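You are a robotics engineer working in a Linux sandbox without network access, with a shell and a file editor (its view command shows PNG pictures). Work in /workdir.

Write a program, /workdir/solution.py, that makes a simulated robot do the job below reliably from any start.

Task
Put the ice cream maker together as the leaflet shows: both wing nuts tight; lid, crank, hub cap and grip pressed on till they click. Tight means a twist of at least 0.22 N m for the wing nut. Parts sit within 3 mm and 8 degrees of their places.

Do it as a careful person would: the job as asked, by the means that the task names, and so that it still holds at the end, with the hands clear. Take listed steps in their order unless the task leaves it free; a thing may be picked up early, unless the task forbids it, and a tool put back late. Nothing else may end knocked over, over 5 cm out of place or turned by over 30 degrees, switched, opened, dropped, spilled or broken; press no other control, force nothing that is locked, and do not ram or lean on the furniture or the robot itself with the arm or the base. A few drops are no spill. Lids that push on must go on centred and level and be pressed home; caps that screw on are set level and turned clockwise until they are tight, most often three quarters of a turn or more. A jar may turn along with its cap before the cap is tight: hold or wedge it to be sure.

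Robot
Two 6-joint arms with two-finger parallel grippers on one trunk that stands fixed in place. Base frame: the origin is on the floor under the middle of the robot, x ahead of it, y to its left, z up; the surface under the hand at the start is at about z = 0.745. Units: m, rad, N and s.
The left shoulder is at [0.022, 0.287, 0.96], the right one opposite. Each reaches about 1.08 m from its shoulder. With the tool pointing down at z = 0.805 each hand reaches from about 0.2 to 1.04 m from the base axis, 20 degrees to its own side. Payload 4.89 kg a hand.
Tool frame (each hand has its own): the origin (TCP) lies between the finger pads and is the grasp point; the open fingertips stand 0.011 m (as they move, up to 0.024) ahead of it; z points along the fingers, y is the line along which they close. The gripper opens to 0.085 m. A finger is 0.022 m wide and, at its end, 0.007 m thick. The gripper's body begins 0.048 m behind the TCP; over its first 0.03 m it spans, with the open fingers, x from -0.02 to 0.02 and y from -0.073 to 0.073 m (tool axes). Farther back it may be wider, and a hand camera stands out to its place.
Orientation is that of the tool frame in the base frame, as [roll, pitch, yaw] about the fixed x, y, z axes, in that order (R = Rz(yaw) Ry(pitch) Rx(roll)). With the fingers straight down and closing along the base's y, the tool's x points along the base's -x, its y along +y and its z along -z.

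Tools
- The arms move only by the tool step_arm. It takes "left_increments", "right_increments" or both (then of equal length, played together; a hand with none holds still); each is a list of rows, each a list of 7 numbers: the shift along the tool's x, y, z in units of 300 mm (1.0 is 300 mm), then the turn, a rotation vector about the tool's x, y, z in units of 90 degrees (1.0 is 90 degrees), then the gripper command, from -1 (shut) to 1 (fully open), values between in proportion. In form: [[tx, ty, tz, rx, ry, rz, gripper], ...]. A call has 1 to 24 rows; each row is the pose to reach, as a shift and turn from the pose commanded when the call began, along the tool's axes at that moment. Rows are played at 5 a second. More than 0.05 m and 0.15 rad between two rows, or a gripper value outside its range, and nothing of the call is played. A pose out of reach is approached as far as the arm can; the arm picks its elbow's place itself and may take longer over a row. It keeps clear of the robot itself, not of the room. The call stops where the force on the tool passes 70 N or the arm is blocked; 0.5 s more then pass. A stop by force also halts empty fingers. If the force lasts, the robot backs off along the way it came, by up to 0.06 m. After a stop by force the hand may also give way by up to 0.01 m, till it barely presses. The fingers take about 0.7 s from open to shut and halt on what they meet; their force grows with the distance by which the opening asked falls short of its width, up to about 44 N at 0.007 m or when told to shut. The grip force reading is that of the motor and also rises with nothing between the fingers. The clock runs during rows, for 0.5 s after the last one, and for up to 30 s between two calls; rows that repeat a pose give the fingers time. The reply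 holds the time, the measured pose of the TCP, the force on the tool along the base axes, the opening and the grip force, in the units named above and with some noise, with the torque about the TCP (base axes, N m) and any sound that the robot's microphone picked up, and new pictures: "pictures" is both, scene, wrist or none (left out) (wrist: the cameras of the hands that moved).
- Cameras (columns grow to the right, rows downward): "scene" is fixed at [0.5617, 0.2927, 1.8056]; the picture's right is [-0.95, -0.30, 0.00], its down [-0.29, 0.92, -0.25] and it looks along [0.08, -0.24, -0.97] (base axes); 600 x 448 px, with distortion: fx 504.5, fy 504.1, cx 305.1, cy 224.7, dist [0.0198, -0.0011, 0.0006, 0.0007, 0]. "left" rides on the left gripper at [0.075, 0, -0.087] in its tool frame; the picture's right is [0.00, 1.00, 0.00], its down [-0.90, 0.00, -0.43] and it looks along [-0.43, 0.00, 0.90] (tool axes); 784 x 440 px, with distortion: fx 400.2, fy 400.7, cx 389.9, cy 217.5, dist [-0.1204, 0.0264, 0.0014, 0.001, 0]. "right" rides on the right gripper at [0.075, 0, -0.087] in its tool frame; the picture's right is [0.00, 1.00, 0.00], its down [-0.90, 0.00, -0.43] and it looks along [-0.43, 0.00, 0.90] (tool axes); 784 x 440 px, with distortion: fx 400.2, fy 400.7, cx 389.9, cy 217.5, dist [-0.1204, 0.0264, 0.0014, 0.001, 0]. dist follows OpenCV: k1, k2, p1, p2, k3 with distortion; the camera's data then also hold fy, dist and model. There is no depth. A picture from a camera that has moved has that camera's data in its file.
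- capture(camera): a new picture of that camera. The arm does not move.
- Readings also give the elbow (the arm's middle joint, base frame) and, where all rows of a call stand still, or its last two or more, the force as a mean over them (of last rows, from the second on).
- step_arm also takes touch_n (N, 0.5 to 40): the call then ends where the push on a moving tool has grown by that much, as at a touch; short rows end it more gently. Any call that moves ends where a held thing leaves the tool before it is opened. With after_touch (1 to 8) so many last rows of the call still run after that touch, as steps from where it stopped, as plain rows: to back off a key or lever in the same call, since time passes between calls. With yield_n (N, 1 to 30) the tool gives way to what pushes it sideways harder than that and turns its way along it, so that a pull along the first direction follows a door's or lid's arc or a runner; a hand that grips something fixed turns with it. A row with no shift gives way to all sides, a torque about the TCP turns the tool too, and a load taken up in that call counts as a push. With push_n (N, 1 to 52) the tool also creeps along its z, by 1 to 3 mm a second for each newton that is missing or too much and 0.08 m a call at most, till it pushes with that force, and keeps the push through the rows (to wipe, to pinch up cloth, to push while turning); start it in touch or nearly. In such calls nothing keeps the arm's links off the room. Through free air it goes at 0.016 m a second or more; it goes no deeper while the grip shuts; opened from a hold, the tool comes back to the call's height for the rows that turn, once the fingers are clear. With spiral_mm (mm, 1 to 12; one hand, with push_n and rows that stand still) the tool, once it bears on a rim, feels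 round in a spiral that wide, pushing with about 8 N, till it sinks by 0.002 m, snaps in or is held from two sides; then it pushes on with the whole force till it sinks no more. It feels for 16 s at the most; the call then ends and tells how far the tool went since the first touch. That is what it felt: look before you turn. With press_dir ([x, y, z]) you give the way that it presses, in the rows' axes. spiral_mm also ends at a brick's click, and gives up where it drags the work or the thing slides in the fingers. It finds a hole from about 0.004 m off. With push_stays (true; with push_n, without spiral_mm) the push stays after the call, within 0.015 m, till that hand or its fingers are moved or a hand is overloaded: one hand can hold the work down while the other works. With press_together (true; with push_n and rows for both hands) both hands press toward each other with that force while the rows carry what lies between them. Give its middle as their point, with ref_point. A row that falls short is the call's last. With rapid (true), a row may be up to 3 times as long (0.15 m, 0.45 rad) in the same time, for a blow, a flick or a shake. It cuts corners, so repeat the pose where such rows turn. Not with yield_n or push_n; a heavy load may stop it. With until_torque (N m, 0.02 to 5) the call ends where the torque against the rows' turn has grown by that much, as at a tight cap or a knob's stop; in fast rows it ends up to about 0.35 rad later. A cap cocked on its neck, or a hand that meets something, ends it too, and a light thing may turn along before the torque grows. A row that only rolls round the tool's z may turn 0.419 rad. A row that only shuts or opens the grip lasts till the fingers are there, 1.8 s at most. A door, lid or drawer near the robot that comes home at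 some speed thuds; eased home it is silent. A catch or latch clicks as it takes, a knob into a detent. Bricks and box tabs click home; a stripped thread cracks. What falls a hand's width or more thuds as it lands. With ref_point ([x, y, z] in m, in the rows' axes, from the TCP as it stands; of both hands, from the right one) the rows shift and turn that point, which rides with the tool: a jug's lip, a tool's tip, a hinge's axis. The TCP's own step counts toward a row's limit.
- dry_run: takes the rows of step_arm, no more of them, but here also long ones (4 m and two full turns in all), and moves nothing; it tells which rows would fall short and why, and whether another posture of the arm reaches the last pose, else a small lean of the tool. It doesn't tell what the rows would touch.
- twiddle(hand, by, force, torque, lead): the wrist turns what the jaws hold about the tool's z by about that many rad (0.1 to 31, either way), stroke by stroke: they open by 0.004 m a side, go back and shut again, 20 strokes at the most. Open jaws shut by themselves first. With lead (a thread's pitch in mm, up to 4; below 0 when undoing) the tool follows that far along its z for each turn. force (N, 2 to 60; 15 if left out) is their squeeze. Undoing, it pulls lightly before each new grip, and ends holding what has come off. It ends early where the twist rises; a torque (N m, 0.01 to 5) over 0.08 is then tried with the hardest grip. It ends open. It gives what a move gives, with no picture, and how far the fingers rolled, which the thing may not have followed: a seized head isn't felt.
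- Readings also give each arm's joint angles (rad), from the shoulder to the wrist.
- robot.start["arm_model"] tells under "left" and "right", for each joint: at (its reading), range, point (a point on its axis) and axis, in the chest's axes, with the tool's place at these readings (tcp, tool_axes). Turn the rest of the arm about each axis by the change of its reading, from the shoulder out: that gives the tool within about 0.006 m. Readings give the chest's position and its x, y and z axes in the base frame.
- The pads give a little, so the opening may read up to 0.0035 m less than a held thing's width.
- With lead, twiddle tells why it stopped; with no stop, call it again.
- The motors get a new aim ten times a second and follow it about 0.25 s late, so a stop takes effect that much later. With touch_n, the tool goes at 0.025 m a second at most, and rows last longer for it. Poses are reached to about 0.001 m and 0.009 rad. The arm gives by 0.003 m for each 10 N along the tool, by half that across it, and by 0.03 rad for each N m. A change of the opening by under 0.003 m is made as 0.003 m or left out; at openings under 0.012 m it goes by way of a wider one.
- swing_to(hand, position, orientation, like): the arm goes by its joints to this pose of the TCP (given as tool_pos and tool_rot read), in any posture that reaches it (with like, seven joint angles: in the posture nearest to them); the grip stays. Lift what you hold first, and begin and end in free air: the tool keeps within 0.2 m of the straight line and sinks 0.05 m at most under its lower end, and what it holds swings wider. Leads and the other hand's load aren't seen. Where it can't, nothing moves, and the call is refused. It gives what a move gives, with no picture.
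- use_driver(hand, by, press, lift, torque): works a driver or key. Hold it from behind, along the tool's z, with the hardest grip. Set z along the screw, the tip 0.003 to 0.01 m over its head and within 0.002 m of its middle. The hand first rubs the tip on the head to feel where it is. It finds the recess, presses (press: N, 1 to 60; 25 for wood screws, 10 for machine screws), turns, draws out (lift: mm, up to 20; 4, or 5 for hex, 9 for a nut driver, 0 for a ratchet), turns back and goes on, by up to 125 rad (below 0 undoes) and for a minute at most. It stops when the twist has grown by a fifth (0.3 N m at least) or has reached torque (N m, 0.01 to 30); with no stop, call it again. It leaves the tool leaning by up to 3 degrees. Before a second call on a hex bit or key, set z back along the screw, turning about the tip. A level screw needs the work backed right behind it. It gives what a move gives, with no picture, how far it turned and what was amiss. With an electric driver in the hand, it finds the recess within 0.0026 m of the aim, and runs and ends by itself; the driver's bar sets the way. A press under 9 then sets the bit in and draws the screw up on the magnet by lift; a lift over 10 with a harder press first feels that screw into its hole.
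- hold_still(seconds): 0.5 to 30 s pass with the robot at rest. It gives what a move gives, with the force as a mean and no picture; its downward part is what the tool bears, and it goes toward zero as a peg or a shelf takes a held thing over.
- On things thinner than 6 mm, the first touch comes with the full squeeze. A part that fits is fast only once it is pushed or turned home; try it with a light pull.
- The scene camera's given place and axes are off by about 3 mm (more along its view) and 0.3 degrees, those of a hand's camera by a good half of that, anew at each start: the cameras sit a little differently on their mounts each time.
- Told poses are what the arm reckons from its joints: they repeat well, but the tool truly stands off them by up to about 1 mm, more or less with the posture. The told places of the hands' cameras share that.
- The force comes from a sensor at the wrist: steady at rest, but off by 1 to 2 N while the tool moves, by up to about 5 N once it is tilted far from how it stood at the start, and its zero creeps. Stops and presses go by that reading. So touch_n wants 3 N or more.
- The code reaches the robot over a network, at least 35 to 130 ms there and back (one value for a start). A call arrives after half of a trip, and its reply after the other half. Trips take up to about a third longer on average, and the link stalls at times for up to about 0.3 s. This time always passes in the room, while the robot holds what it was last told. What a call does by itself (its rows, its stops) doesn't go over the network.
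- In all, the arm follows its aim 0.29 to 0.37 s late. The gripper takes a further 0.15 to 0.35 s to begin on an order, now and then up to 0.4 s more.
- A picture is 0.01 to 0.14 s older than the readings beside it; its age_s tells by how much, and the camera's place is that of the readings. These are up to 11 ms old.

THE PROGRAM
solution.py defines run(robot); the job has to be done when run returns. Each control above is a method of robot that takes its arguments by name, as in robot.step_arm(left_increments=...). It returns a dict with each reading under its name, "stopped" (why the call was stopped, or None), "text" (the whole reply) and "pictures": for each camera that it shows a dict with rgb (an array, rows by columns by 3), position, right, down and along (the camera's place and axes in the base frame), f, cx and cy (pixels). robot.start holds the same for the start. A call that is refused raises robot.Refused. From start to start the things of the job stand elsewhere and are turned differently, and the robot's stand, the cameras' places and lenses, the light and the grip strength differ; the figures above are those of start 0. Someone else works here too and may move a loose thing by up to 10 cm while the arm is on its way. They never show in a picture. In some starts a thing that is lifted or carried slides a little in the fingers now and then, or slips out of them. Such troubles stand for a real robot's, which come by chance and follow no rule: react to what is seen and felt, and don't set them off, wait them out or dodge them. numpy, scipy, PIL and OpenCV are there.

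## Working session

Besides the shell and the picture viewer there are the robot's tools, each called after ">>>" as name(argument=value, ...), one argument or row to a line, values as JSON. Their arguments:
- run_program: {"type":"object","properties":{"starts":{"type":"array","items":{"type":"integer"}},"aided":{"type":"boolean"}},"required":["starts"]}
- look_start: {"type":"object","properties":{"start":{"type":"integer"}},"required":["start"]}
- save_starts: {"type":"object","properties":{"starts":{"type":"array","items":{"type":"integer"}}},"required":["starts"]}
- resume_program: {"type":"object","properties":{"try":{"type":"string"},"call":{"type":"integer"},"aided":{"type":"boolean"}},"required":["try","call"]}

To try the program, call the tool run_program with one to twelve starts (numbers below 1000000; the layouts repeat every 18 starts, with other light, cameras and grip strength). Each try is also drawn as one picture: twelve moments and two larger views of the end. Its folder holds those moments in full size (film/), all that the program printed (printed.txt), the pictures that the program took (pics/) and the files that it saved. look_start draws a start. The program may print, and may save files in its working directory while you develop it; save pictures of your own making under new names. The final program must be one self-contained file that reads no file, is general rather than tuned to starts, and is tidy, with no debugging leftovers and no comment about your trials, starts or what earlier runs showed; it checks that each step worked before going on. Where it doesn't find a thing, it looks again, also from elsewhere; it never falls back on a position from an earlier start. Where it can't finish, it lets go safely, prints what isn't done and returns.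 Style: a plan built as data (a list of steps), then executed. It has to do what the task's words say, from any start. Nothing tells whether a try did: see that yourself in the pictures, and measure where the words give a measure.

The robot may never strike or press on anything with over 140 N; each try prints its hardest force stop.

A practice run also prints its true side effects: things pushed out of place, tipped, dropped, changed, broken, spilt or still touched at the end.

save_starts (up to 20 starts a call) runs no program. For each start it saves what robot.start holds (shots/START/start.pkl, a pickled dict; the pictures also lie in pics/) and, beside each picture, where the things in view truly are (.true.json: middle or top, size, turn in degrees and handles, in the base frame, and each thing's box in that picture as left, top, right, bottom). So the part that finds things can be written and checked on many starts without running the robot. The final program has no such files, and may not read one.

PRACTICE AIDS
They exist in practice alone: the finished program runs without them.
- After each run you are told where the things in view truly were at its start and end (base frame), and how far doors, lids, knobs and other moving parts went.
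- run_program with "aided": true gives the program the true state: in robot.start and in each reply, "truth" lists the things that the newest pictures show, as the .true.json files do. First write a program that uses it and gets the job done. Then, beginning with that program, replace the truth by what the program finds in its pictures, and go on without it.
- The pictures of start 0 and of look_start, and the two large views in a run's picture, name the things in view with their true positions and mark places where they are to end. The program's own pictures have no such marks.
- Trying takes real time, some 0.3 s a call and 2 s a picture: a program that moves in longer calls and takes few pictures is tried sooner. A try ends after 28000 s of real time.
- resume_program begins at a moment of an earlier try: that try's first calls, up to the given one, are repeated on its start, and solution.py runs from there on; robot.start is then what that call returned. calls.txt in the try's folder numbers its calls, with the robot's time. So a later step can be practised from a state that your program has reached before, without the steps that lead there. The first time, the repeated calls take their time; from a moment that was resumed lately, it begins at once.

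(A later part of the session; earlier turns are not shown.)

```bash
cd /workdir && cat src/d_search.py
```

```text
# ---------------------------------------------------------------- finding things

TABLE, BOARD = 0.745, 0.755
EDGE_POINTS, FACE_POINTS, RING_POINTS = 56, 20, 16
SIGHTS = np.array([[np.sqrt(1 - z * z) * np.cos(2.4 * k), np.sqrt(1 - z * z) * np.sin(2.4 * k), z]
                   for k, z in enumerate(np.linspace(-0.995, 0.995, 160))])


@dataclass(eq=False)
class Thing:
    name: str
    shape: Shape
    colours: tuple
    alike: int  # at how many turns about its z it looks the same; 0 if it is round
    loose: bool = True  # it may lie any way up
    pose: np.ndarray = None  # None while its place isn't known
    fitted: bool = False  # it sits in the ice cream maker

    @property
    def middle(self):
        return carry(self.pose, self.shape.middle[None])[0]

    def attitudes(self):
        """Turns that sample all the ways in which it can lie."""
        step = 18 if self.loose else 6
        spins = np.arange(0, -360 / self.alike, -step) if self.alike else [0]
        angles = [(yaw, lean, spin) for lean in range(0, 181 if self.loose else 1, step) for spin in spins
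                  for yaw in np.linspace(0, 360, 1 + int(360 / step * np.sin(np.radians(lean))), endpoint=False)]
        return Rotation.from_euler("ZYZ", angles, degrees=True).as_matrix()


@functools.lru_cache(maxsize=None)
def sketch(shape, sight):
    """A shape from one of the SIGHTS, as points about its middle with a run and a weight each.

    They lie on its edges, then on its faces, then in a ring just outside it.
    """
    toward = SIGHTS[sight]
    points, across, _, lengths = outline(shape, shape.middle + (0.3 + shape.radius) * toward, 3 * EDGE_POINTS)
    edges = np.c_[points, np.cross(across, toward), lengths * len(points) / EDGE_POINTS]
    plane = swing(Z, toward)[:3, :2]
    flat = shape.skin @ plane
    cells = np.int32((flat - flat.min(0)) / shape.radius * 12) @ (1, 100)
    order = np.lexsort((-shape.skin @ toward, cells))
    front = np.random.default_rng(0).permutation(order[np.r_[True, np.diff(cells[order]) > 0]])
    faces = np.c_[shape.skin[front], np.zeros((len(front), 3)), np.full(len(front), len(front) * shape.radius / 120)]
    corners = shape.skin[ConvexHull(flat).vertices]
    runs = np.roll(corners, -1, 0) - corners
    summed = np.r_[0, np.cumsum(norm(runs @ plane))]
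    marks = np.interp((np.arange(RING_POINTS) + 0.5) * summed[-1] / RING_POINTS, summed, np.arange(len(summed)))
    sides = marks.astype(int)
    ring = (corners[sides] + (marks - sides)[:, None] * runs[sides]
            + (0.08 * shape.radius + 3 * MM) * unit(np.cross(runs[sides], toward)))
    out = np.vstack([edges[np.linspace(0, len(edges) - 1, EDGE_POINTS).astype(int)],
                     faces[np.arange(FACE_POINTS) % len(faces)] / (1, 1, 1, 1, 1, 1, FACE_POINTS),
                     np.c_[ring, np.zeros((RING_POINTS, 3)), np.full(RING_POINTS, summed[-1] / RING_POINTS)]])
    out[:, :3] -= shape.middle
    return np.float32(out)


def level_grid(low, high, cell, height):
    x, y = np.meshgrid(np.arange(low[0], high[0], cell), np.arange(low[1], high[1], cell))
    return np.stack([x, y, np.full_like(x, height)], -1)


class Patch:
    """What a view shows round a point, laid on a level grid: the edges of a thing's colour, by direction."""

    WAYS = 12

    def __init__(self, view, thing, centre, tint, free):
        self.view, self.shape, self.eye = view, thing.shape, np.float32(view.eye[:3, 3])
        self.cell = np.clip(self.shape.radius / 30, 0.7 * MM, 2 * MM + self.shape.radius / 150)
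        half = 1.7 * self.shape.radius + 0.012
        self.corner = np.float32(centre - (half, half, 0))
        grid = level_grid(centre - half, centre + half, self.cell, centre[2])
        spacing = self.cell * view.focal[0] / norm(centre - self.eye)
        soft = cv2.GaussianBlur(view.rgb, (0, 0), max(0.3, 0.45 * spacing))
        rgb, tint, free = view.flatten(grid, soft, tint, free)
        self.in_sight = free[len(free) // 3:-len(free) // 3, len(free) // 3:-len(free) // 3].mean()
        gx, gy = slopes_of(rgb)
        xx, yy, xy = np.sum(gx * gx, 2), np.sum(gy * gy, 2), np.sum(gx * gy, 2)
        slope, way = np.sqrt(xx + yy), np.arctan2(2 * xy, xx - yy) / 2
        cells = np.float32(np.indices(slope.shape)[::-1].transpose(1, 2, 0))
        step = np.stack([np.cos(way), np.sin(way)], -1)
        ridge = np.all([slope >= cv2.remap(slope, cells + k * step, None, cv2.INTER_LINEAR) for k in (-1, 1)], 0)
        self.tint, self.free = cv2.blur(tint, (3, 3)), free > 0.9
        self.edges = ridge * clearness(slope, 0) * (0.25 + 0.75 * cv2.dilate(self.tint, np.ones((5, 5)))) * self.free
        off = (way[None] * self.WAYS / np.pi - np.arange(self.WAYS)[:, None, None]) % self.WAYS
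        self.off = np.minimum(off, self.WAYS - off)

    def spread(self, blur):
        """Set how far (m) from an edge a point still counts."""
        cells = max(blur / self.cell, 0.8)
        out = np.float32(self.edges * np.exp(-0.5 * (self.off / (0.7 + cells / 6)) ** 2))
        for axis in (1, 2):
            out = functools.reduce(np.maximum, (np.roll(out, k, axis) * np.float32(np.exp(-0.5 * (k / cells) ** 2))
                                                for k in range(-int(2 * cells + 1), int(2 * cells + 2))))
        self.gain = np.float32(self.free * np.vstack([out - 0.22, [self.tint - 0.3, np.minimum(0.4 - self.tint, 0)]]))
        self.gain[:, [0, -1]] = self.gain[:, :, [0, -1]] = 0

    def score(self, turns, middles, offsets=((0, 0),)):
        """How well the shape's edges are borne out, for each pose and each level offset."""
        turns, middles = np.float32(turns), np.float32(middles)
        sights, index = np.unique(np.argmax(((self.eye - middles)[:, None] @ turns)[:, 0] @ SIGHTS.T, 1),
                                  return_inverse=True)
        drawn = np.array([sketch(self.shape, sight) for sight in sights])[index]
        rays = drawn[..., :3] @ turns.transpose(0, 2, 1) + (middles - self.eye)[:, None]
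        runs = drawn[..., 3:6] @ turns.transpose(0, 2, 1)
        slant = rays[..., :2] / np.minimum(rays[..., 2:], -1e-3)
        runs = runs[..., :2] - slant * runs[..., 2:]
        ways = np.int32(np.round(np.arctan2(runs[..., 0], -runs[..., 1]) * self.WAYS / np.pi)) % self.WAYS
        ways[:, EDGE_POINTS:] = self.WAYS + np.repeat([0, 1], [FACE_POINTS, RING_POINTS])
        cells = np.int32((slant * (self.corner[2] - self.eye[2]) + (self.eye - self.corner)[:2]) / self.cell + 0.5)
        rows, columns = self.free.shape
        return np.stack([np.einsum("ij,ij->i", drawn[..., 6], self.gain[
            ways, np.clip(cells[..., 1] + dy, 0, rows - 1), np.clip(cells[..., 0] + dx, 0, columns - 1)])
            for dx, dy in np.int32(np.round(np.divide(offsets, self.cell)))], 1)


def distinct(thing, turns, middles, scores, count, apart):
    """The best poses that differ from each other by a share of the thing's size."""
    chosen, scores = [], scores.copy()
    while len(chosen) < count and np.isfinite(scores.max()):
        k = np.argmax(scores)
        chosen.append(k)
        same = norm(middles - middles[k]) / thing.shape.radius + norm(turns[:, :, 2] - turns[k, :, 2]) < apart
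        if thing.alike:
            same &= np.abs(turns[:, :, 0] @ turns[k, :, 0]) > np.cos(apart)
        scores[same] = -np.inf
    return chosen


def guesses(thing, patches, centre, floors, room, count=6):
    """The poses near a point that fit the patches best, each with its score."""
    shape, chance = thing.shape, np.random.default_rng(0)
    size = min(shape.radius, 0.1)

    def sunk(turns, middles):
        """What a pose loses for reaching into the table or other things."""
        points = (shape.outposts(24) - shape.middle) @ turns.transpose(0, 2, 1) + middles[:, None]
        depth = -room.distance(points, [thing], far=0).min(1)
        return thing.loose * len(patches) * 0.3 * size * np.maximum(0, depth / MM - 2 - 20 * size)

    turns = thing.attitudes()
    heights = -((shape.hull - shape.middle) @ turns[:, 2].T).min(0)
    middles = np.vstack([np.c_[np.tile(centre[:2], (len(turns), 1)), floor + heights] for floor in floors])
    turns = np.tile(turns, (len(floors), 1, 1))
    offsets = np.mgrid[-3:4, -3:4].reshape(2, -1).T * (0.15 * shape.radius + MM)
    for patch in patches:
        patch.spread(0.13 * size + MM)
    scores = sum(patch.score(turns, middles, offsets) for patch in patches)
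    middles[:, :2] += offsets[scores.argmax(1)]
    scores = scores.max(1) - 0.5 * sunk(turns, middles)
    upright = np.argmax(scores - 9 * (turns[:, 2, 2] < 0.99))
    chosen = [upright, *distinct(thing, turns, middles, scores, 23, 0.4)]
    turns, middles = turns[chosen], middles[chosen]
    for scale in (1, 0.6, 0.36, 0.2):
        for patch in patches:
            patch.spread(0.1 * size * scale + 0.5 * MM)
        for _ in range(2):
            jolts = chance.normal(size=(len(turns), 40, 6)) * scale * (1, 1, 1, 1, 1, 0.6)
            jolts[:, 0] = jolts[0, :, :2] = 0
            jolts[..., [0, 1, 5]] *= thing.loose
            spins = Rotation.from_rotvec(0.12 * size / shape.radius * jolts[..., :3].reshape(-1, 3)).as_matrix()
            turns = spins @ np.repeat(turns, 40, 0)
            middles = (middles[:, None] + 0.07 * size * jolts[..., 3:]).reshape(-1, 3)
            scores = sum(patch.score(turns, middles)[:, 0] for patch in patches) - sunk(turns, middles)
            best = np.arange(0, len(scores), 40) + scores.reshape(-1, 40).argmax(1)
            turns, middles, scores = turns[best], middles[best], scores[best]
    return [(scores[k] / len(patches), pose(turns[k], middles[k]) @ shift(-shape.middle))
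            for k in {0, *distinct(thing, turns, middles, scores, count, 0.3)} if scores[k] > 0]


class Room:
    """What is known of the table and the things on it."""

    def __init__(self, things):
        self.things = things
        self.top = None  # points round the rim of the table top

    def bodies(self, skip=()):
        return [(thing.shape, thing.pose) for thing in self.things if thing.pose is not None and thing not in skip]

    def distance(self, points, skip=(), far=0.05):
        return np.minimum(points[..., 2] - TABLE, distance_to(self.bodies(skip), points, far))

    def find_table(self, views):
        grid = level_grid((0.2, -1.1), (1.6, 1.1), 0.005, TABLE)
        wood, seen = np.sum([view.flatten(grid, view.colour(["table"]) * view.uncovered([]), view.uncovered([]))
                             for view in views], 0)
        wood = cv2.morphologyEx(np.uint8(cv2.blur(wood / (seen + 0.1), (3, 3)) > 0.5), cv2.MORPH_OPEN, np.ones((3, 3)))
        _, labels, stats, _ = cv2.connectedComponentsWithStats(cv2.morphologyEx(wood, cv2.MORPH_CLOSE, np.ones((13, 13))))
        points = grid[labels == 1 + np.argmax(stats[1:, cv2.CC_STAT_AREA])]
        corners = points[ConvexHull(points[:, :2]).vertices]
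        rim = np.vstack([np.linspace(a, b, 8) for a, b in zip(corners, np.roll(corners, 1, 0))])
        self.top = rim - 6 * MM * unit(rim - rim.mean(0))

    def spots(self, thing, views, tints, frees, count):
        """Points over the table where most of the thing's colour is seen."""
        shape = thing.shape
        cell = max(shape.radius / 10, 3 * MM)
        votes, grids = [], []
        tops = np.arange(0.015, shape.high[2] + 0.02, 0.05) if thing.loose else [min(shape.high[2] * 0.7, 0.1)]
        for height in tops:
            grid = level_grid(self.top.min(0), self.top.max(0), cell, TABLE + height)
            total, weight = 0, 0.3
            for view, tint, free in zip(views, tints, frees):
                laid = np.dstack(view.flatten(grid, cv2.blur(tint * free, (3, 3)), free))
                inner, outer = (cv2.GaussianBlur(laid, (0, 0), k * shape.radius / cell) for k in (0.45, 1.2))
                stands_out = inner[..., 0] / (inner[..., 1] + 0.05) - outer[..., 0] / (outer[..., 1] + 0.05)
                total, weight = total + inner[..., 1] * np.sqrt(np.maximum(stands_out, 0)), weight + inner[..., 1]
            votes.append(total / weight)
            grids.append(grid)
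        votes, points, out = np.ravel(votes), np.reshape(grids, (-1, 3)), []
        while len(out) < count and votes.max() > 0.08:
            out.append(points[np.argmax(votes)])
            votes[norm((points - out[-1])[:, :2]) < shape.radius] = 0
        return out

    def fits_in(self, thing, at):
        """Whether a thing could lie so: on the table, and not inside another."""
        points = carry(at, thing.shape.skin[::len(thing.shape.skin) // 200 + 1])
        middle = tuple(np.float32(points.mean(0)[:2]))
        sunk = self.distance(points, [thing]) < -3 * MM - 0.03 * thing.shape.radius
        return cv2.pointPolygonTest(np.float32(self.top[:, :2]), middle, False) > 0 and sunk.mean() < 0.08

    def search(self, thing, views, near=None, tries=3):
        """The best fit of a thing in these views, near a point or anywhere on the table, and its score."""
        others = [(other.shape, other.pose) for other in self.things
                  if other is not thing and other.pose is not None and "board" not in other.colours]
        tints = [view.colour(thing.colours) * view.cover([self.top]) for view in views]
        frees = [view.uncovered(others) for view in views]
        floors = (TABLE, BOARD) if thing.loose else (TABLE,)
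        found = []
        dspots=[near] if near is not None else self.spots(thing, views, tints, frees, tries)
        for spot in dspots:
            centre = np.r_[spot[:2], TABLE + 0.005 + thing.shape.middle[2] * 0.8]
            patches = [Patch(view, thing, centre, tint, free) for view, tint, free in zip(views, tints, frees)]
            patches.sort(key=lambda patch: -patch.in_sight / norm(patch.eye - centre))
            patches = [patch for patch in patches[:4] if patch.in_sight > 0.2]
            if patches:
                found += [(score, at, [patch.view for patch in patches])
                          for score, at in guesses(thing, patches, centre, floors, self) if self.fits_in(thing, at)]
        found.sort(key=lambda guess: -guess[0])
        give = (5, 5, 5, 10, 10, 10) if thing.loose else (8, 8, 1, 0.1, 0.1, 5)
        fits = [(score, refine(thing.shape, at, seen_in, self.bodies([thing]), give, blurs=(2.5, 1.5, 1, 0.8)))
                for score, at, seen_in in found[:7] if score > 0.6 * found[0][0]]
        thing.debug = fits; thing.dspots=dspots
        return max([(score * fit.share ** 2, fit) for score, fit in fits], key=lambda pair: pair[0], default=(0, None))

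    def polish(self, thing, at, views):
        """The closest fit near a pose; one that stands level is preferred where it fits as well."""
        shape, bodies, chance = thing.shape, self.bodies([thing]), np.random.default_rng(0)
        best = refine(shape, at, views, bodies, (4, 4, 4, 6, 6, 6), blurs=(3, 2, 1.3, 0.8))
        for jolt in chance.normal(size=(5, 6)):
            middle = carry(best.pose, shape.middle[None])[0]
            start = shift(1.2 * MM * jolt[:3]) @ about(middle, turn(jolt[3:], 3)) @ best.pose
            fit = refine(shape, start, views, bodies, (4, 4, 4, 6, 6, 6), blurs=(2.5, 1.5, 1, 0.8))
            best = max(best, fit, key=lambda fit: fit.share)
        if shape is BRIDGE and tilt(best.pose) > 90:
            best.pose = best.pose @ about(shape.middle, turn(X, 180))
        if tilt(best.pose) < 12:
            start = about(carry(best.pose, shape.middle[None])[0], swing(best.pose[:3, 2], Z)) @ best.pose
            level = refine(shape, start, views, bodies, (4, 4, 3, 0.01, 0.01, 6), blurs=(3, 2, 1.3, 1, 0.8))
            if level.share > best.share - 0.04:
                return level
        return best

    def survey(self, groups, views):
        """Find the things of each group; of those that look alike, the plainest is taken first."""
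        for group in groups:
            missing = [thing for thing in group if thing.pose is None]
            while missing:
                results = [self.search(thing, views) for thing in missing]
                best = np.argmax([score for score, _ in results])
                thing, fit = missing.pop(best), results[best][1]
                thing.fit = fit
                if fit:
                    thing.pose = fit.pose
```

```bash
cd /workdir && cat src/e_arm.py
```

```text
# ---------------------------------------------------------------- arms

DOWN = pose(np.diag([-1.0, 1, -1]))
UPPER_ARM, FOREARM, WRIST, WRIST_ASIDE, TOOL_LENGTH = 0.425, 0.392, 0.1, 0.134, 0.242
WIDE_OPEN = 0.085
MOST_ROLL = 2.97


class Trouble(Exception):
    """A step didn't go as it should."""


@functools.lru_cache(maxsize=None)
def gripper_skin(width_mm):
    """Points on the gripper in the tool frame, and the extra room that each needs."""
    pieces = [carry(at, shape.skin) for shape, at in gripper(width_mm * MM)] + [HOUSING.skin]
    room = [np.full(len(points), extra * MM) for points, extra in zip(pieces, (0, 0, 1.5, 1.5, 4, 4))]
    return np.vstack(pieces), np.concatenate(room)


class Hand:
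    """One arm with its gripper and camera."""

    def __init__(self, robot, side, room, latest):
        self.robot, self.side, self.room, self.latest = robot, side, room, latest
        self.sign = 1 if side == "left" else -1
        self.base = np.add(latest["chest position"], robot.start["arm_model"][side]["point"][0])
        self.jaw = 1.0
        self.load = None  # the thing that it holds
        self.held_at = np.eye(4)  # the pose of that thing in the tool frame
        self.lens = View(robot.start["pictures"][side], CAMERA)

    # ---- readings

    @property
    def tool(self):
        turned = Rotation.from_euler("xyz", self.latest[self.side + "_tool_rot"])
        return pose(turned.as_matrix(), self.latest[self.side + "_tool_pos"])

    @property
    def width(self):
        return float(np.clip(self.latest[self.side + "_gripper_width"], 0, WIDE_OPEN))

    @property
    def force(self):
        return np.array(self.latest[self.side + "_ft_force"])

    @property
    def torque(self):
        return np.array(self.latest[self.side + "_ft_torque"])

    # ---- where the arm can go

    def posture(self, tools):
        """For a stack of tool poses: in reach or not, the wrist's roll, its zero, points along the links."""
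        x, z = tools[:, :3, 0], tools[:, :3, 2]
        wrist = tools[:, :3, 3] - TOOL_LENGTH * z - self.base
        aside = np.minimum(WRIST_ASIDE / np.maximum(norm(wrist[:, :2]), 1e-6), 1)
        waist = np.arctan2(wrist[:, 1], wrist[:, 0]) + self.sign * np.arcsin(aside)
        out = np.c_[np.cos(waist), np.sin(waist), 0 * waist]
        left = np.cross(Z, out)
        zero = unit(np.cross(left, z))
        knee = wrist + WRIST * zero
        ahead, up = np.sum(knee * out, 1), knee[:, 2]
        cosine = (ahead ** 2 + up ** 2 - UPPER_ARM ** 2 - FOREARM ** 2) / (2 * UPPER_ARM * FOREARM)
        bend = np.arccos(np.clip(cosine, -1, 1))
        lean = np.arctan2(ahead, up) - np.arctan2(FOREARM * np.sin(bend), UPPER_ARM + FOREARM * np.cos(bend))
        roll = np.arctan2(np.sum(np.cross(zero, x) * z, 1), np.sum(zero * x, 1))
        good = ((bend > 0.3) & (bend < 2.6) & (ahead > 0.15) & (np.abs(roll) < MOST_ROLL)
                & (np.abs(np.sum(z * left, 1)) < 0.9))
        elbow = UPPER_ARM * (np.sin(lean)[:, None] * out + np.cos(lean)[:, None] * Z)
        across = self.sign * WRIST_ASIDE * left
        links = [wrist + k * z for k in (0.04, 0, -0.03)] + [knee + k * across for k in (-0.2, 0.2, 0.6)]
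        links += [knee + across + k * (elbow - knee - across) for k in np.linspace(0, 1, 8)]
        return good, roll, zero, np.stack(links, 1) + self.base

    def reaches(self, *tools):
        return bool(self.posture(np.array(tools))[0].all())

    def clearance(self, tools, width=None, skip=(), load=None):
        """For each tool pose, how far arm, gripper and load keep from the table and the things on it."""
        tools = np.array(tools)
        points, extra = gripper_skin(round(self.width / MM if width is None else width / MM))
        if load is None and self.load:
            load = self.load.shape, self.held_at
        if load:
            skin = carry(load[1], load[0].skin[::len(load[0].skin) // 500 + 1])
            points, extra = np.vstack([points, skin]), np.r_[extra, np.zeros(len(skin))]
        near = (self.room.distance(carry(tools, points), skip) - extra).min(1)
        return np.minimum(near, self.room.distance(self.posture(tools)[3], skip, far=0.1).min(1) - 0.06)

    def way(self, start, goal, spacing=0.046, turning=0.135):
        """Poses from start to goal: a straight line, with the wrist's roll kept inside its range."""
        shares = np.linspace(0, 1, 41)[:, None]
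        out = np.tile(np.eye(4), (len(shares), 1, 1))
        out[:, :3, 3] = start[:3, 3] + shares * (goal[:3, 3] - start[:3, 3])
        out[:, :3, 2] = z = unit(start[:3, 2] + shares * (goal[:3, 2] - start[:3, 2]))
        first, last = self.posture(np.array([start, goal]))[1]
        roll, zero = first + shares * (last - first), self.posture(out)[2]
        out[:, :3, 0] = np.cos(roll) * zero + np.sin(roll) * np.cross(z, zero)
        out[:, :3, 1] = np.cross(z, out[:, :3, 0])
        turns = norm(rotvec(np.swapaxes(out[:-1, :3, :3], 1, 2) @ out[1:, :3, :3]))
        effort = np.r_[0, np.cumsum(np.maximum(gap(start, goal)[0] / 40 / spacing, turns / turning) + 1e-9)]
        marks = np.interp(np.linspace(0, effort[-1], int(np.ceil(effort[-1])) + 1)[1:], effort, np.arange(41))
        return np.array([blend(out[min(int(m), 39)], out[min(int(m), 39) + 1], m - min(int(m), 39))[0] for m in marks])

    def raised(self, tool, height):
        """The pose lifted to a height, and drawn in as far as the arm needs for that."""
        tool = shift(0, 0, max(0, height - tool[2, 3])) @ tool
        inward = unit((self.base - tool[:3, 3]) * (1, 1, 0))
        for back in np.arange(0, 0.2, 0.02):
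            if self.reaches(shift(back * inward) @ tool):
                return shift(back * inward) @ tool
        return tool

    def route(self, goal, margin=0.025):
        """The lowest way up, over and down to a pose that keeps clear of things."""
        start, best, most = self.tool, None, 1.5 * MM
        for height in [0, *np.arange(min(start[2, 3], goal[2, 3]) + 0.03, 1.22, 0.03)]:
            stops = [start, self.raised(start, height), self.raised(goal, height), goal]
            legs = [self.way(a, b, 0.02, 0.12) for a, b in zip(stops, stops[1:])]
            if not self.posture(np.concatenate(legs[1:])[1:])[0].all():
                continue
            over = self.clearance(legs[1]).min()
            if over > most and min(self.clearance(leg).min() for leg in legs[::2]) > MM:
                best, most = stops, over
                if over > margin:
                    break
        if best is None:
            raise Trouble(f"the {self.side} arm finds no clear way")
        return np.concatenate([self.way(a, b) for a, b in zip(best, best[1:]) if a is best[0] or max(gap(a, b)) > 1e-6])

    # ---- moving

    def send(self, steps, **options):
        """Play steps (shift in m, turn in rad, in the tool's axes); tells why it stopped, if it did."""
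        rows = [[*np.divide(step[:3], 0.3), *np.divide(step[3:], np.pi / 2), self.jaw] for step in steps]
        reply = self.robot.step_arm(**{self.side + "_increments": np.array(rows).tolist()}, **options)
        self.latest.clear()
        self.latest.update(reply)
        return reply["stopped"]

    def play(self, tools, **options):
        tools = np.concatenate([tools, tools[-1:]])
        for part in np.array_split(tools, -(-len(tools) // 22)):
            steps = inv(self.tool) @ part
            stopped = self.send(np.c_[steps[:, :3, 3], rotvec(steps)], **options)
            if stopped:
                return stopped
        return None

    def slide(self, goal, speed=0.15, **options):
        """Go straight to a pose close by."""
        length, degrees = gap(self.tool, goal)
        count = int(np.ceil(max(length / speed * 5, degrees / 7, 1)))
        return self.play(blend(self.tool, goal, np.arange(1, count + 1) / count), **options)

    def travel(self, goal, exact=False):
        stopped = self.play(self.route(goal))
        if stopped or gap(self.tool, goal)[0] > 0.01:
            raise Trouble(f"the {self.side} hand didn't get there: {stopped}")
        if exact:
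            self.settle(goal)

    def settle(self, goal):
        for _ in range(2):
            length, degrees = gap(self.tool, goal)
            if length > 0.6 * MM or degrees > 0.6:
                self.slide(goal)

    def grip(self, width):
        self.jaw = float(np.clip(2 * width / WIDE_OPEN - 1, -1, 1))
        self.send(np.zeros((1, 6)))

    def park(self):
        self.travel(shift(0.5, 0.52 * self.sign, 1.08) @ DOWN)

    # ---- looking

    def lens_at(self, tool, picture=None):
        """The camera's view with the tool at this pose: of a picture, or just to see what would be in sight."""
        view = View(picture, self.lens.eye) if picture else copy.copy(self.lens)
        view.riders = gripper(self.width) + ([(self.load.shape, self.held_at)] if self.load else [])
        return view.moved(tool)

    def look(self):
        picture = self.robot.capture(camera=self.side)["pictures"][self.side]
        return self.lens_at(camera_pose(picture) @ inv(CAMERA), picture)

    def calibrate(self, views):
        """Find the camera's true place from where its pictures show the open fingers."""
        pads = Shape(*[Solid(PAD, depth=(-7.3, 0), at=at @ UPRIGHT, step=1) for _, at in fingers(WIDE_OPEN)])
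        own = [view.moved(self.lens.eye @ inv(view.eye)) for view in views]
        for view in own:
            view.riders = []
        seen = refine(pads, np.eye(4), own, give=(2, 2, 2, 0.01, 0.01, 0.01), blurs=(6, 4, 2.5, 1.5, 1, 0.8))
        change = inv(self.lens.eye) @ inv(seen.pose) @ self.lens.eye
        for view in [*views, self.lens]:
            view.eye = view.eye @ change

    def viewpoints(self, marks, distance, count, skip=(), facing=None, avoid=()):
        """Tool poses that show the marked points from several sides."""
        middle = marks.mean(0)
        facing = heading(-self.tool[:3, 0]) if facing is None else facing
        outward = heading(middle - self.base)
        tools, costs = [], []
        for yaw, lean, (right, down, worse), far in itertools.product(
                (0, 30, -30, 60, -60, 90, -90, 135, -135, 180), (0, 20, 40),
                ((0.6, -0.05, 0), (-0.6, -0.05, 0), (0, -0.3, 0.3), (0, 0, 0.4), (0.6, -0.3, 0.3), (-0.6, -0.3, 0.3)),
                (1, 1.3, 1.7, 2.2)):
            turned = turn(Z, outward) @ turn(Y, -lean) @ turn(Z, facing + yaw - outward) @ DOWN
            target = carry(turned @ self.lens.eye, far * distance * unit([[right, down, 1]]))[0]
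            tools.append(shift(middle - target) @ turned)
            costs.append(abs(yaw) / 90 + lean / 40 + worse + 3 * np.log(far))
        tools = np.array(tools)
        costs = np.where(self.posture(tools)[0], costs, np.inf)
        sides = unit((tools @ self.lens.eye)[:, :3, 3] - middle)
        costs += 8 * np.maximum(0, 0.65 - sides[:, 2])
        bodies, chosen = self.room.bodies(skip), []
        taken = [unit(view.eye[:3, 3] - middle) for view in avoid]
        while len(chosen) < count:
            alike = sum(np.maximum(0, 35 - np.degrees(np.arccos(np.clip(sides @ side, -1, 1)))) / 8 for side in taken)
            k = np.argmin(costs + alike)
            if np.isinf(costs[k]):
                break
            costs[k] = np.inf
            if self.lens_at(tools[k]).sees(marks, bodies).mean() > 0.85 and self.clearance([tools[k]])[0] > 0.02:
                chosen.append(tools[k])
                taken.append(sides[k])
        if not chosen:
            raise Trouble(f"the {self.side} camera can't get a view of it")
        return min(itertools.permutations(chosen), key=lambda order: sum(
            gap(a, b)[0] + gap(a, b)[1] / 200 for a, b in zip((self.tool, *order), order)))

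    def look_round(self, marks, distance, count, **more):
        views = []
        for tool in self.viewpoints(marks, distance, count, **more):
            self.travel(tool)
            views.append(self.look())
        return views
```

```bash
cd /workdir && for f in lib.py s1.py s2.py collect2.py fake.py par.sh exlib2.py e7.py; do echo "#### $f"; cat dev/$f; done
```

```text
#### lib.py
"""load the program's modules into one namespace, plus tools for looking at fits"""
import sys,pickle,glob,json,time,os
sys.path.insert(0,'/workdir')
for _f in sorted(glob.glob('/workdir/src/[a-z]_*.py')): exec(compile(open(_f).read(),_f,'exec'))
from montage import montage
np.set_printoptions(precision=4,suppress=True,linewidth=170)
def eye_of(p):
    U,_,V=np.linalg.svd(np.array([p['right'],p['down'],p['along']]).T); return pose(U@V,p['position'])
def view_of(p,w=0.085,hand=True):
    e=eye_of(p); T=e@inv(CAMERA)
    return View(p,e,[(s,T@a) for s,a in gripper(w)] if hand else [])
def overlay(view,items,size=500,bodies=(),pad=1.25,centre=None,rad=None):
    s,a=items[0]; c=carry(a,s.middle[None]) if centre is None else np.array([centre]); px=view.project(c)[0]
    r=(s.radius if rad is None else rad)*pad*view.focal[0]/max(0.03,((c[0]-view.eye[:3,3])@view.eye[:3,2])); k=size/2/r
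    M=np.array([[k,0,size/2-k*px[0]],[0,k,size/2-k*px[1]]])
    im=cv2.warpAffine(np.uint8(view.rgb[:,:,::-1]),M,(size,size),flags=cv2.INTER_CUBIC)
    for (s,a),col in zip(items,[(0,255,0),(255,0,255),(255,255,0)]*5):
        C=Contour(s,a,view,bodies,most=400)
        for p in C.pixels:
            q=M@np.r_[p,1]; cv2.circle(im,(int(q[0]*16),int(q[1]*16)),14,col,-1,cv2.LINE_AA,4)
    return im[::-1,::-1].copy()
SH={'ice cream maker tub':TUB,'cream can':CAN,'dasher':DASHER,'freezer bridge':BRIDGE,'shaft bushing':BUSHING,'cream can lid':LID,'wing nut':NUT,'freezer crank':CRANK,'hub cap':CAP,'crank grip':GRIP,'second ice cream maker parts board':RAIL_BOARD,'first ice cream maker parts board':PEG_BOARD,'ice cream maker leaflet':LEAFLET}
def true_pose(t):
    s=SH[t['name']]; R=turn(Z,t['yaw'])
    if t['tilt']>60: R=R@turn(X,t['tilt'])
    return shift(t['centre'])@R@shift(-s.middle)
def desc(s,a): return f"c={np.round(carry(a,s.middle[None])[0],4)} yaw={heading(a[:3,0]):.1f} tilt={tilt(a):.1f}"
def dview(p,eye,w=0.085):
    T=eye_of(p)@inv(CAMERA)
    return View(p,eye,[(s,T@a) for s,a in gripper(w)])
def dataset(st): return pickle.load(open(f'/workdir/data/{st}.pkl','rb'))
def survey_views(d,scene=True):
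    vs=[dview(p,e) for h in('left','right') for p,e in d['survey'][h]]
    return vs+([View(d['scene'],eye_of(d['scene']))] if scene else [])
#### s1.py
from lib import *
def make():
    return [Thing('ice cream maker leaflet',LEAFLET,('steel',),2,False),Thing('ice cream maker tub',TUB,('walnut','red'),2,False),
     Thing('second ice cream maker parts board',RAIL_BOARD,('board',),2,False),Thing('first ice cream maker parts board',PEG_BOARD,('board',),2,False),
     Thing('freezer bridge',BRIDGE,('red',),2),Thing('dasher',DASHER,('steel',),2),Thing('cream can lid',LID,('steel',),0),Thing('cream can',CAN,('steel',),0),
     Thing('freezer crank',CRANK,('red',),1),Thing('shaft bushing',BUSHING,('brass',),0),Thing('hub cap',CAP,('brass',),0),Thing('crank grip',GRIP,('walnut',),0),
     Thing('wing nut',NUT,('steel',),2),Thing('wing nut 2',NUT,('steel',),2)]
def err(th,fit,T):
    if fit is None: return None,'NONE'
    c=carry(fit.pose,th.shape.middle[None])[0]
    t=min([t for k,t in T.items() if k[:8]==th.name[:8] and (k==th.name or 'nut' in k) or 'board' in k and 'board' in th.name],key=lambda t:norm(c-t['centre']))
    dy=(heading(fit.pose[:3,0])-t['yaw']+180/max(th.alike,1))%(360/max(th.alike,1))-180/max(th.alike,1) if th.alike and t['tilt']<60 else 0
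    d=(c-t['centre'])/MM; bad=norm(d)>12 or th.shape.radius>0.02 and abs((tilt(fit.pose) if th.shape is not BRIDGE else 90-abs(90-tilt(fit.pose)))-t['tilt'])>20 or abs(dy)>15
    return bool(bad),f"d={d.round(1)} tilt={tilt(fit.pose):.0f}/{t['tilt']} dyaw={dy:.0f} share={fit.share:.2f}"
def survey(st):
    d=dataset(st); vs=survey_views(d); n=len(vs)//2; balance(vs[:n]); balance(vs[n:2*n]); balance(vs[2*n:])
    room=Room(make()); room.find_table(vs); T=room.things
    room.survey([T[:1],T[1:2],T[2:3],T[3:4],[T[4],T[8]],T[5:8],T[9:11],T[11:12],T[12:13],T[13:]],vs[:-1])
    return d,vs,room
if __name__=='__main__':
  for st in map(int,sys.argv[1:]):
    st+=18*(st<36); t0=time.time(); d,vs,room=survey(st)
    print(st,f'{time.time()-t0:.0f}s',' '.join(f'{th.fit.share:.2f}'[2:] if th.fit else '--' for th in room.things),'|',' '.join(str(int(1000*max([s for s,f in th.debug]+[0]))) for th in room.things))
    for th in room.things:
        bad,txt=err(th,th.fit,d['truth'])
        if bad is not False: print('  ',th.name[-12:],txt,[int(s*1000) for s,f in th.debug],'spot',[int(norm((p-d['truth'][th.name]['centre'])[:2])*1000) for p in th.dspots])
    pickle.dump({th.name:th.pose for th in room.things},open(f'/tmp/poses{st}.pkl','wb'))
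#### s2.py
from s1 import *
out=[]
for st in map(int,sys.argv[1:]):
    d=dataset(st); sv=survey_views(d); balance(sv[:3]); balance(sv[3:6]); room=Room(make()); room.find_table(sv[:6])
    P=pickle.load(open(f'/tmp/poses{st+18}.pkl','rb')); line=[]; res={}
    for th in room.things: th.pose=P[th.name]
    if st==26: room.things[5].pose=true_pose(d['truth']['dasher'])
    for k,(h,l) in d['close'].items():
        vs=[dview(p,e) for p,e in l]
        for v in vs: v.tuning=sv[0 if h=='left' else 3].tuning
        t=d['truth'][k]
        th=min([x for x in room.things if x.name[:8]==k[:8] and (x.name==k or 'nut' in k)],key=lambda x:norm(x.middle-t['centre']))
        t0=time.time(); merit,fit=room.search(th,vs,near=th.middle)
        if fit is None: print('   NONE',st,k); continue
        fit=room.polish(th,fit.pose,vs)
        e=(carry(fit.pose,th.shape.middle[None])[0]-t['centre'])/MM; ti=tilt(fit.pose); ti=90-abs(90-ti) if th.shape is BRIDGE else ti
        line.append(f"{k.split()[-1][:4]}{fit.share*100:.0f}"); res[k]=fit.pose
        if norm(e)>2.2 or abs(ti-t['tilt'])>3: print('   ',st,k,e.round(1),f"tilt {ti:.0f}/{t['tilt']}",[(int(s*1000),int(f.share*100),int(tilt(f.pose))) for s,f in th.debug])
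    print(st,' '.join(line)); pickle.dump(res,open(f'/tmp/close{st}.pkl','wb'))
#### collect2.py
import pickle
_log=open('log.txt','w')
def print(*a): _log.write(' '.join(map(str,a))+'\n'); _log.flush()
TABLE=0.745
SH={'ice cream maker tub':TUB,'cream can':CAN,'dasher':DASHER,'freezer bridge':BRIDGE,'shaft bushing':BUSHING,'cream can lid':LID,'wing nut':NUT,'freezer crank':CRANK,'hub cap':CAP,'crank grip':GRIP,'second ice cream maker parts board':RAIL_BOARD,'first ice cream maker parts board':PEG_BOARD,'ice cream maker leaflet':LEAFLET}
def true_pose(t):
    s=SH[t['name']]; R=turn(Z,t['yaw'])
    if t['tilt']>60: R=R@turn(X,t['tilt'])
    return shift(t['centre'])@R@shift(-s.middle)
class Room:
    def __init__(s): s.things={}
    def bodies(s,skip=()): return [v for k,v in s.things.items() if k not in skip]
    def distance(s,points,skip=(),far=0.05): return np.minimum(points[...,2]-TABLE,distance_to(s.bodies(skip),points,far))
class Spy:
    def __init__(s,r): s.r=r; s.truth={}; s.start=r.start; s.note(r.start); s.pics=[]
    def note(s,rep):
        for t in rep.get('truth') or []:
            key=t['name']
            if key=='wing nut':
                for k in('wing nut','wing nut 2'):
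                    key=k
                    if k not in s.truth or norm(np.subtract(s.truth[k]['centre'],t['centre']))<0.005: break
            s.truth[key]=t
    def step_arm(s,**k):
        s.last=s.r.step_arm(**k); return s.last
    def capture(s,**k):
        r=s.r.capture(**k); s.note(r); s.pics.append(dict(r['pictures'][k['camera']],read={a:b for a,b in s.last.items() if '_tool_' in a or 'joint angles' in a})); return r
def run(robot):
    robot=Spy(robot); room=Room(); latest=dict(robot.start)
    hands={h:Hand(robot,h,room,latest) for h in('left','right')}
    data={'survey':{}}
    hands['right'].park()
    for h,hand in hands.items():
        views=[]
        for x,y in ((0.5,0.1),(0.66,0.1),(0.82,0.14),(0.82,0.42),(0.66,0.42),(0.5,0.42)):
            hand.travel(shift(x,0.02+y*hand.sign,1.08)@DOWN); views.append(hand.look())
        hand.calibrate(views[:3]); hand.park()
        data['survey'][h]=[(p,camera_pose(p)@inv(CAMERA)@hand.lens.eye) for p in robot.pics[-6:]]
        print(h,'mount',(hand.lens.eye[:3,3]-CAMERA[:3,3])/MM,latest['time_s'])
    robot.capture(camera='scene'); data['scene']=robot.pics[-1]
    data['truth']=robot.truth
    pickle.dump(data,open('data.pkl','wb'))
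#### fake.py
"""a stand-in robot that only follows the rows, to try the planning offline"""
from lib import *
class Fake:
    class Refused(Exception): pass
    def __init__(s,st):
        s.start=pickle.load(open(f'/workdir/shots/{st}/start.pkl','rb'))
        s.start['truth']=[t for f in glob.glob(f'/workdir/shots/{st}/pics/*.true.json') for t in json.load(open(f))['things']]
        s.r={k:v for k,v in s.start.items() if k not in('pictures','truth')}; s.calls=0
    def T(s,h): return pose(Rotation.from_euler('xyz',s.r[h+'_tool_rot']).as_matrix(),s.r[h+'_tool_pos'])
    def step_arm(s,**k):
        for h in('left','right'):
            rows=k.get(h+'_increments')
            if rows:
                assert len(rows)<=24; T=s.T(h); prev=np.eye(4)
                for r in rows:
                    D=pose(Rotation.from_rotvec(np.array(r[3:6])*np.pi/2).as_matrix(),np.array(r[:3])*0.3)
                    d,a=gap(prev,D); assert d<0.05 and a<8.59,(d,a); prev=D
                T=T@D; s.r[h+'_tool_pos']=T[:3,3]; s.r[h+'_tool_rot']=Rotation.from_matrix(T[:3,:3]).as_euler('xyz')
                s.r[h+'_gripper_width']=(rows[-1][6]+1)*0.0425
                s.r['time_s']=round(s.r['time_s']+0.2*len(rows)+0.6,1); s.calls+=1
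        return dict(s.r)
    def capture(s,camera):
        p=dict(s.start['pictures'][camera])
        if camera!='scene':
            e=s.T(camera)@CAMERA; p.update(position=e[:3,3],right=e[:3,0],down=e[:3,1],along=e[:3,2])
        return {'pictures':{camera:p}}
#### par.sh
#!/bin/bash
export OMP_NUM_THREADS=1 OPENBLAS_NUM_THREADS=1
(python $1 18 19 20 21 22 23 24 25 26 > /tmp/o1 2>&1 &  python $1 27 28 29 30 31 32 33 34 35 > /tmp/o2 2>&1; wait); cat /tmp/o1 /tmp/o2
#### exlib2.py
import pickle
np.set_printoptions(precision=4, suppress=True, linewidth=160)
DOWN=pose(np.diag([-1.,1,-1]))
CAM=pose(np.array([[0,1,0],[-0.9022,0,-0.4315],[-0.4315,0,0.9022]]).T,[0.075,0,-0.087])
def tip(w): return np.sqrt(0.0575**2-(w/2-0.0057)**2)-0.033
def look(eye,target,down=(1,0,0)):
    a=unit(np.array(target)-eye); d=np.array(down,float); d=unit(d-a*(a@d)); r=np.cross(d,a)
    return pose(np.array([r,d,a]).T,eye)@inv(CAM)
def dn(p,yaw=0): return shift(p)@turn(Z,yaw)@DOWN
class E:
    def __init__(s,robot):
        s.r=robot; s.last=robot.start
        if 'left_tool_pos' not in s.last: s.last=robot.hold_still(seconds=0.5)
        s.g={h:(-1. if s.last[h+'_finger_force']>10 else min(1,s.last[h+'_gripper_width']/0.0425-1)) for h in('left','right')}
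    def pose(s,h): return pose(Rotation.from_euler('xyz',s.last[h+'_tool_rot']).as_matrix(),s.last[h+'_tool_pos'])
    def log(s,h,tag):
        L=s.last
        extra={k:v for k,v in L.items() if not k.startswith(('left_','right_','chest','left joints','right joints','stopped')) and k not in('text','pictures','time_s','truth','stopped')}
        print(f"{tag:10s} t={L['time_s']} p={L[h+'_tool_pos']} F={L[h+'_ft_force']} M={L[h+'_ft_torque']} w={L[h+'_gripper_width']} g={L[h+'_finger_force']}",(L['stopped'] or '')[:110],extra or '')
    def path(s,h,Ts,step=0.044,astep=8,tag=None,hold=1,**kw):
        P=[]; a=s.pose(h)
        for b in Ts:
            d,an=gap(a,b); n=max(1,int(np.ceil(max(d/step,an/astep))))
            P+=list(blend(a,b,np.arange(1,n+1)/n)); a=b
        P+=[a]*hold
        while P:
            D=inv(s.pose(h))@np.array(P[:24]); P=P[24:]
            rows=np.c_[D[:,:3,3]/0.3,rotvec(D)/(np.pi/2),np.full(len(D),s.g[h])]
            s.last=s.r.step_arm(**{h+'_increments':rows.tolist()},**kw)
            if s.last['stopped']: break
        if tag or s.last['stopped']: s.log(h,tag or 'move')
    def move(s,h,T,**kw): s.path(h,[T],**kw)
    def rel(s,h,d,**kw): s.move(h,shift(d)@s.pose(h),**kw)
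    def over(s,h,T,z=1.03,**kw):
        a=s.pose(h).copy(); b=T.copy(); a[2,3]=max(z,a[2,3]); b[2,3]=max(z,b[2,3]); s.path(h,[a,b,T],**kw)
    def grip(s,h,w):
        s.g[h]=float(np.clip(w/0.0425-1,-1,1))
        s.last=s.r.step_arm(**{h+'_increments':[[0,0,0,0,0,0,s.g[h]]]}); s.log(h,'grip')
    def push(s,h,n,rows=10,**kw):
        s.last=s.r.step_arm(**{h+'_increments':[[0,0,0,0,0,0,s.g[h]]]*rows},push_n=n,**kw); s.log(h,f'push{n}')
    def snap(s,cam,name):
        r=s.r.capture(camera=cam); p=r['pictures'][cam]
        pickle.dump({'pic':p,'truth':r.get('truth'),'read':{k:v for k,v in s.last.items() if k not in('pictures','truth')}},open(f'{name}.pkl','wb'))
        cv2.imwrite(f'{name}.png',p['rgb'][:,:,::-1]); return r
    def truth(s,name,cam='scene'):
        r=s.r.capture(camera=cam)
        l=[t for t in r['truth'] if t['name'].endswith(name)]
        print('   TRUTH',name,[(t['centre'],t['yaw'],t['tilt'],t['foot_top_z']) for t in l]); return l
    def park(s,h): s.over(h,dn([0.5,0.5 if h=='left' else -0.5,1.08]))
    def show(s,h,name,dz=0.02,d=0.17):
        o='left' if h=='right' else 'right'; sg=1 if h=='left' else -1
        c=np.array([0.6,0.08*sg,1.1])
        s.over(h,dn(c+[0,0,dz],90*sg),z=1.1); s.snap(h,name+'_own')
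        eye=c+[0,-sg*d,0.0]
        s.over(o,look(eye+[0,-0.1*sg,0],c+[0,0,0.0],(0,0,1)),z=1.1)
        s.move(o,look(eye,c+[0,0,0.02],(0,0,1))); s.snap(o,name+'_a')
        s.move(h,dn(c+[0,0,dz],0)); s.snap(o,name+'_b')
        s.move(h,about(c,turn(X,-50*sg))@dn(c+[0,0,dz],45*sg)); s.snap(o,name+'_c')
        s.move(h,dn(c+[0,0,dz],0))
        s.rel(o,[0,-0.15*sg,0]); s.park(o)
#### e7.py
def run(robot):
    x=E(robot); h='right'
    tub=np.array([0.6965,0.0955,0])
    x.rel(h,[0,0,0.06]); x.grip(h,0.035)
    for k in range(3):
        x.over(h,dn([0.701,-0.138,0.755+0.002+tip(0.018)],3),z=1.0,tag='at nut'); x.grip(h,0)
        x.rel(h,[0,0,0.02],step=0.01,tag='lift')
        if x.last[h+'_gripper_width']>0.01: break
        x.grip(h,0.035)
    x.show(h,'nut',0.02,0.16)
    s=tub+0.094*np.array([np.cos(np.radians(170)),np.sin(np.radians(170)),0])
    x.over(h,dn(s+[0,0,0.95],-10),z=1.05,tag='over'); x.snap(h,'nut_over')
    x.rel(h,[0,0,-0.04],step=0.003,touch_n=4,tag='nut down'); x.snap(h,'nut_touch'); x.truth('nut',h)
    def roll(deg,**kw):
        n=int(np.ceil(abs(deg)/22))
        x.last=robot.step_arm(right_increments=[[0,0,0,0,0,deg*k/n/90,x.g[h]] for k in range(1,n+1)],**kw); x.log(h,f'roll{deg}')
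    roll(-150,push_n=4); x.truth('nut',h)
    roll(300,push_n=4,until_torque=0.15); x.truth('nut',h)
    x.grip(h,0.055); x.rel(h,[0,0,0.025]); x.snap(h,'nut_free'); x.truth('nut',h)
    roll(-90); x.rel(h,[0,0,-0.025]); x.grip(h,0)
    x.last=robot.twiddle(hand=h,by=12,force=20,torque=0.3,lead=1.25); x.log(h,'twiddle'); x.snap(h,'nut_tw'); x.truth('nut',h)
    x.g[h]=x.last[h+'_gripper_width']/0.0425-1
    x.grip(h,0.055)
    x.rel(h,[0,0,0.06]); x.move(h,dn(x.pose(h)[:3,3],0)); x.snap(h,'nut_in')
    # crank
    x.grip(h,0.042)
    x.over(h,dn([0.64,-0.138+0.032,0.755+0.003+tip(0.026)],-90),z=1.0,tag='at crank'); x.grip(h,0)
    x.rel(h,[0,0,0.05],tag='lift'); x.show(h,'crank',0.02,0.17)
    x.over(h,dn(tub+[0,0,0.985],170),z=1.05,tag='over'); x.snap(h,'crank_over')
    x.rel(h,[0,0,-0.07],step=0.004,touch_n=5,tag='crank down'); x.snap(h,'crank_touch'); x.truth('crank',h)
    x.push(h,45,5,spiral_mm=3); x.truth('crank',h)
    x.grip(h,0.042); x.rel(h,[0,0,0.07]); x.snap(h,'crank_in'); x.truth('crank',h)
    # cap
    x.grip(h,0.038)
    x.over(h,dn([0.59,-0.284,0.755+0.002+tip(0.022)],0),z=1.03,tag='at cap'); x.grip(h,0)
    x.rel(h,[0,0,0.02],tag='lift'); x.show(h,'cap',0.02,0.16)
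    x.over(h,dn(tub+[0,0,0.985],-10),z=1.05,tag='over'); x.snap(h,'cap_over')
    x.rel(h,[0,0,-0.05],step=0.004,touch_n=5,tag='cap down'); x.snap(h,'cap_touch'); x.truth('cap',h)
    x.push(h,45,5,spiral_mm=3); x.truth('cap',h)
    x.grip(h,0.038); x.rel(h,[0,0,0.07]); x.snap(h,'cap_in'); x.truth('cap',h)
    # grip
    x.grip(h,0.042)
    a=np.array([np.cos(np.radians(226)),np.sin(np.radians(226)),0.06]); c=np.array([0.77,-0.383,0.758])+a*0.012
    side=np.cross(Z,unit(a*[1,1,0]))
    G=shift(c)@turn(side,35)@dn([0,0,0],46)@shift(0,0,-0.0155)
    print('G',G)
    x.over(h,G@shift(0,0,-0.05),z=1.03); x.move(h,G,step=0.01,touch_n=8,tag='at grip'); x.grip(h,0)
    x.rel(h,[0,0,0.06],tag='lift'); x.snap(h,'grip_tilt')
    U=about(c,swing(a,Z))@G
    x.move(h,shift(0,0,0.06)@U,tag='turned'); x.snap(h,'grip_turned')
    x.rel(h,[0,0,-0.05],step=0.004,touch_n=4,tag='grip down'); x.grip(h,0.045); x.move(h,x.pose(h)@shift(0,0,-0.07)); x.snap(h,'grip_stands')
    t=x.truth('grip',h)[0]
    if t['tilt']<5:
        x.over(h,dn([*t['centre'][:2],0.745+0.024+tip(0.027)],0),z=0.9,tag='at grip'); x.grip(h,0)
        x.rel(h,[0,0,0.02],tag='lift'); x.show(h,'grip',0.03,0.16)
        pin=tub+0.068*np.array([np.cos(np.radians(170)),np.sin(np.radians(170)),0])
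        x.over(h,dn(pin+[0,0,1.02],-10),z=1.05,tag='over'); x.snap(h,'grip_over')
        x.rel(h,[0,0,-0.06],step=0.004,touch_n=5,tag='grip down'); x.snap(h,'grip_touch'); x.truth('grip',h)
        x.push(h,45,5,spiral_mm=3); x.truth('grip',h)
        x.grip(h,0.042); x.rel(h,[0,0,0.07]); x.snap(h,'grip_in'); x.truth('grip',h)
```

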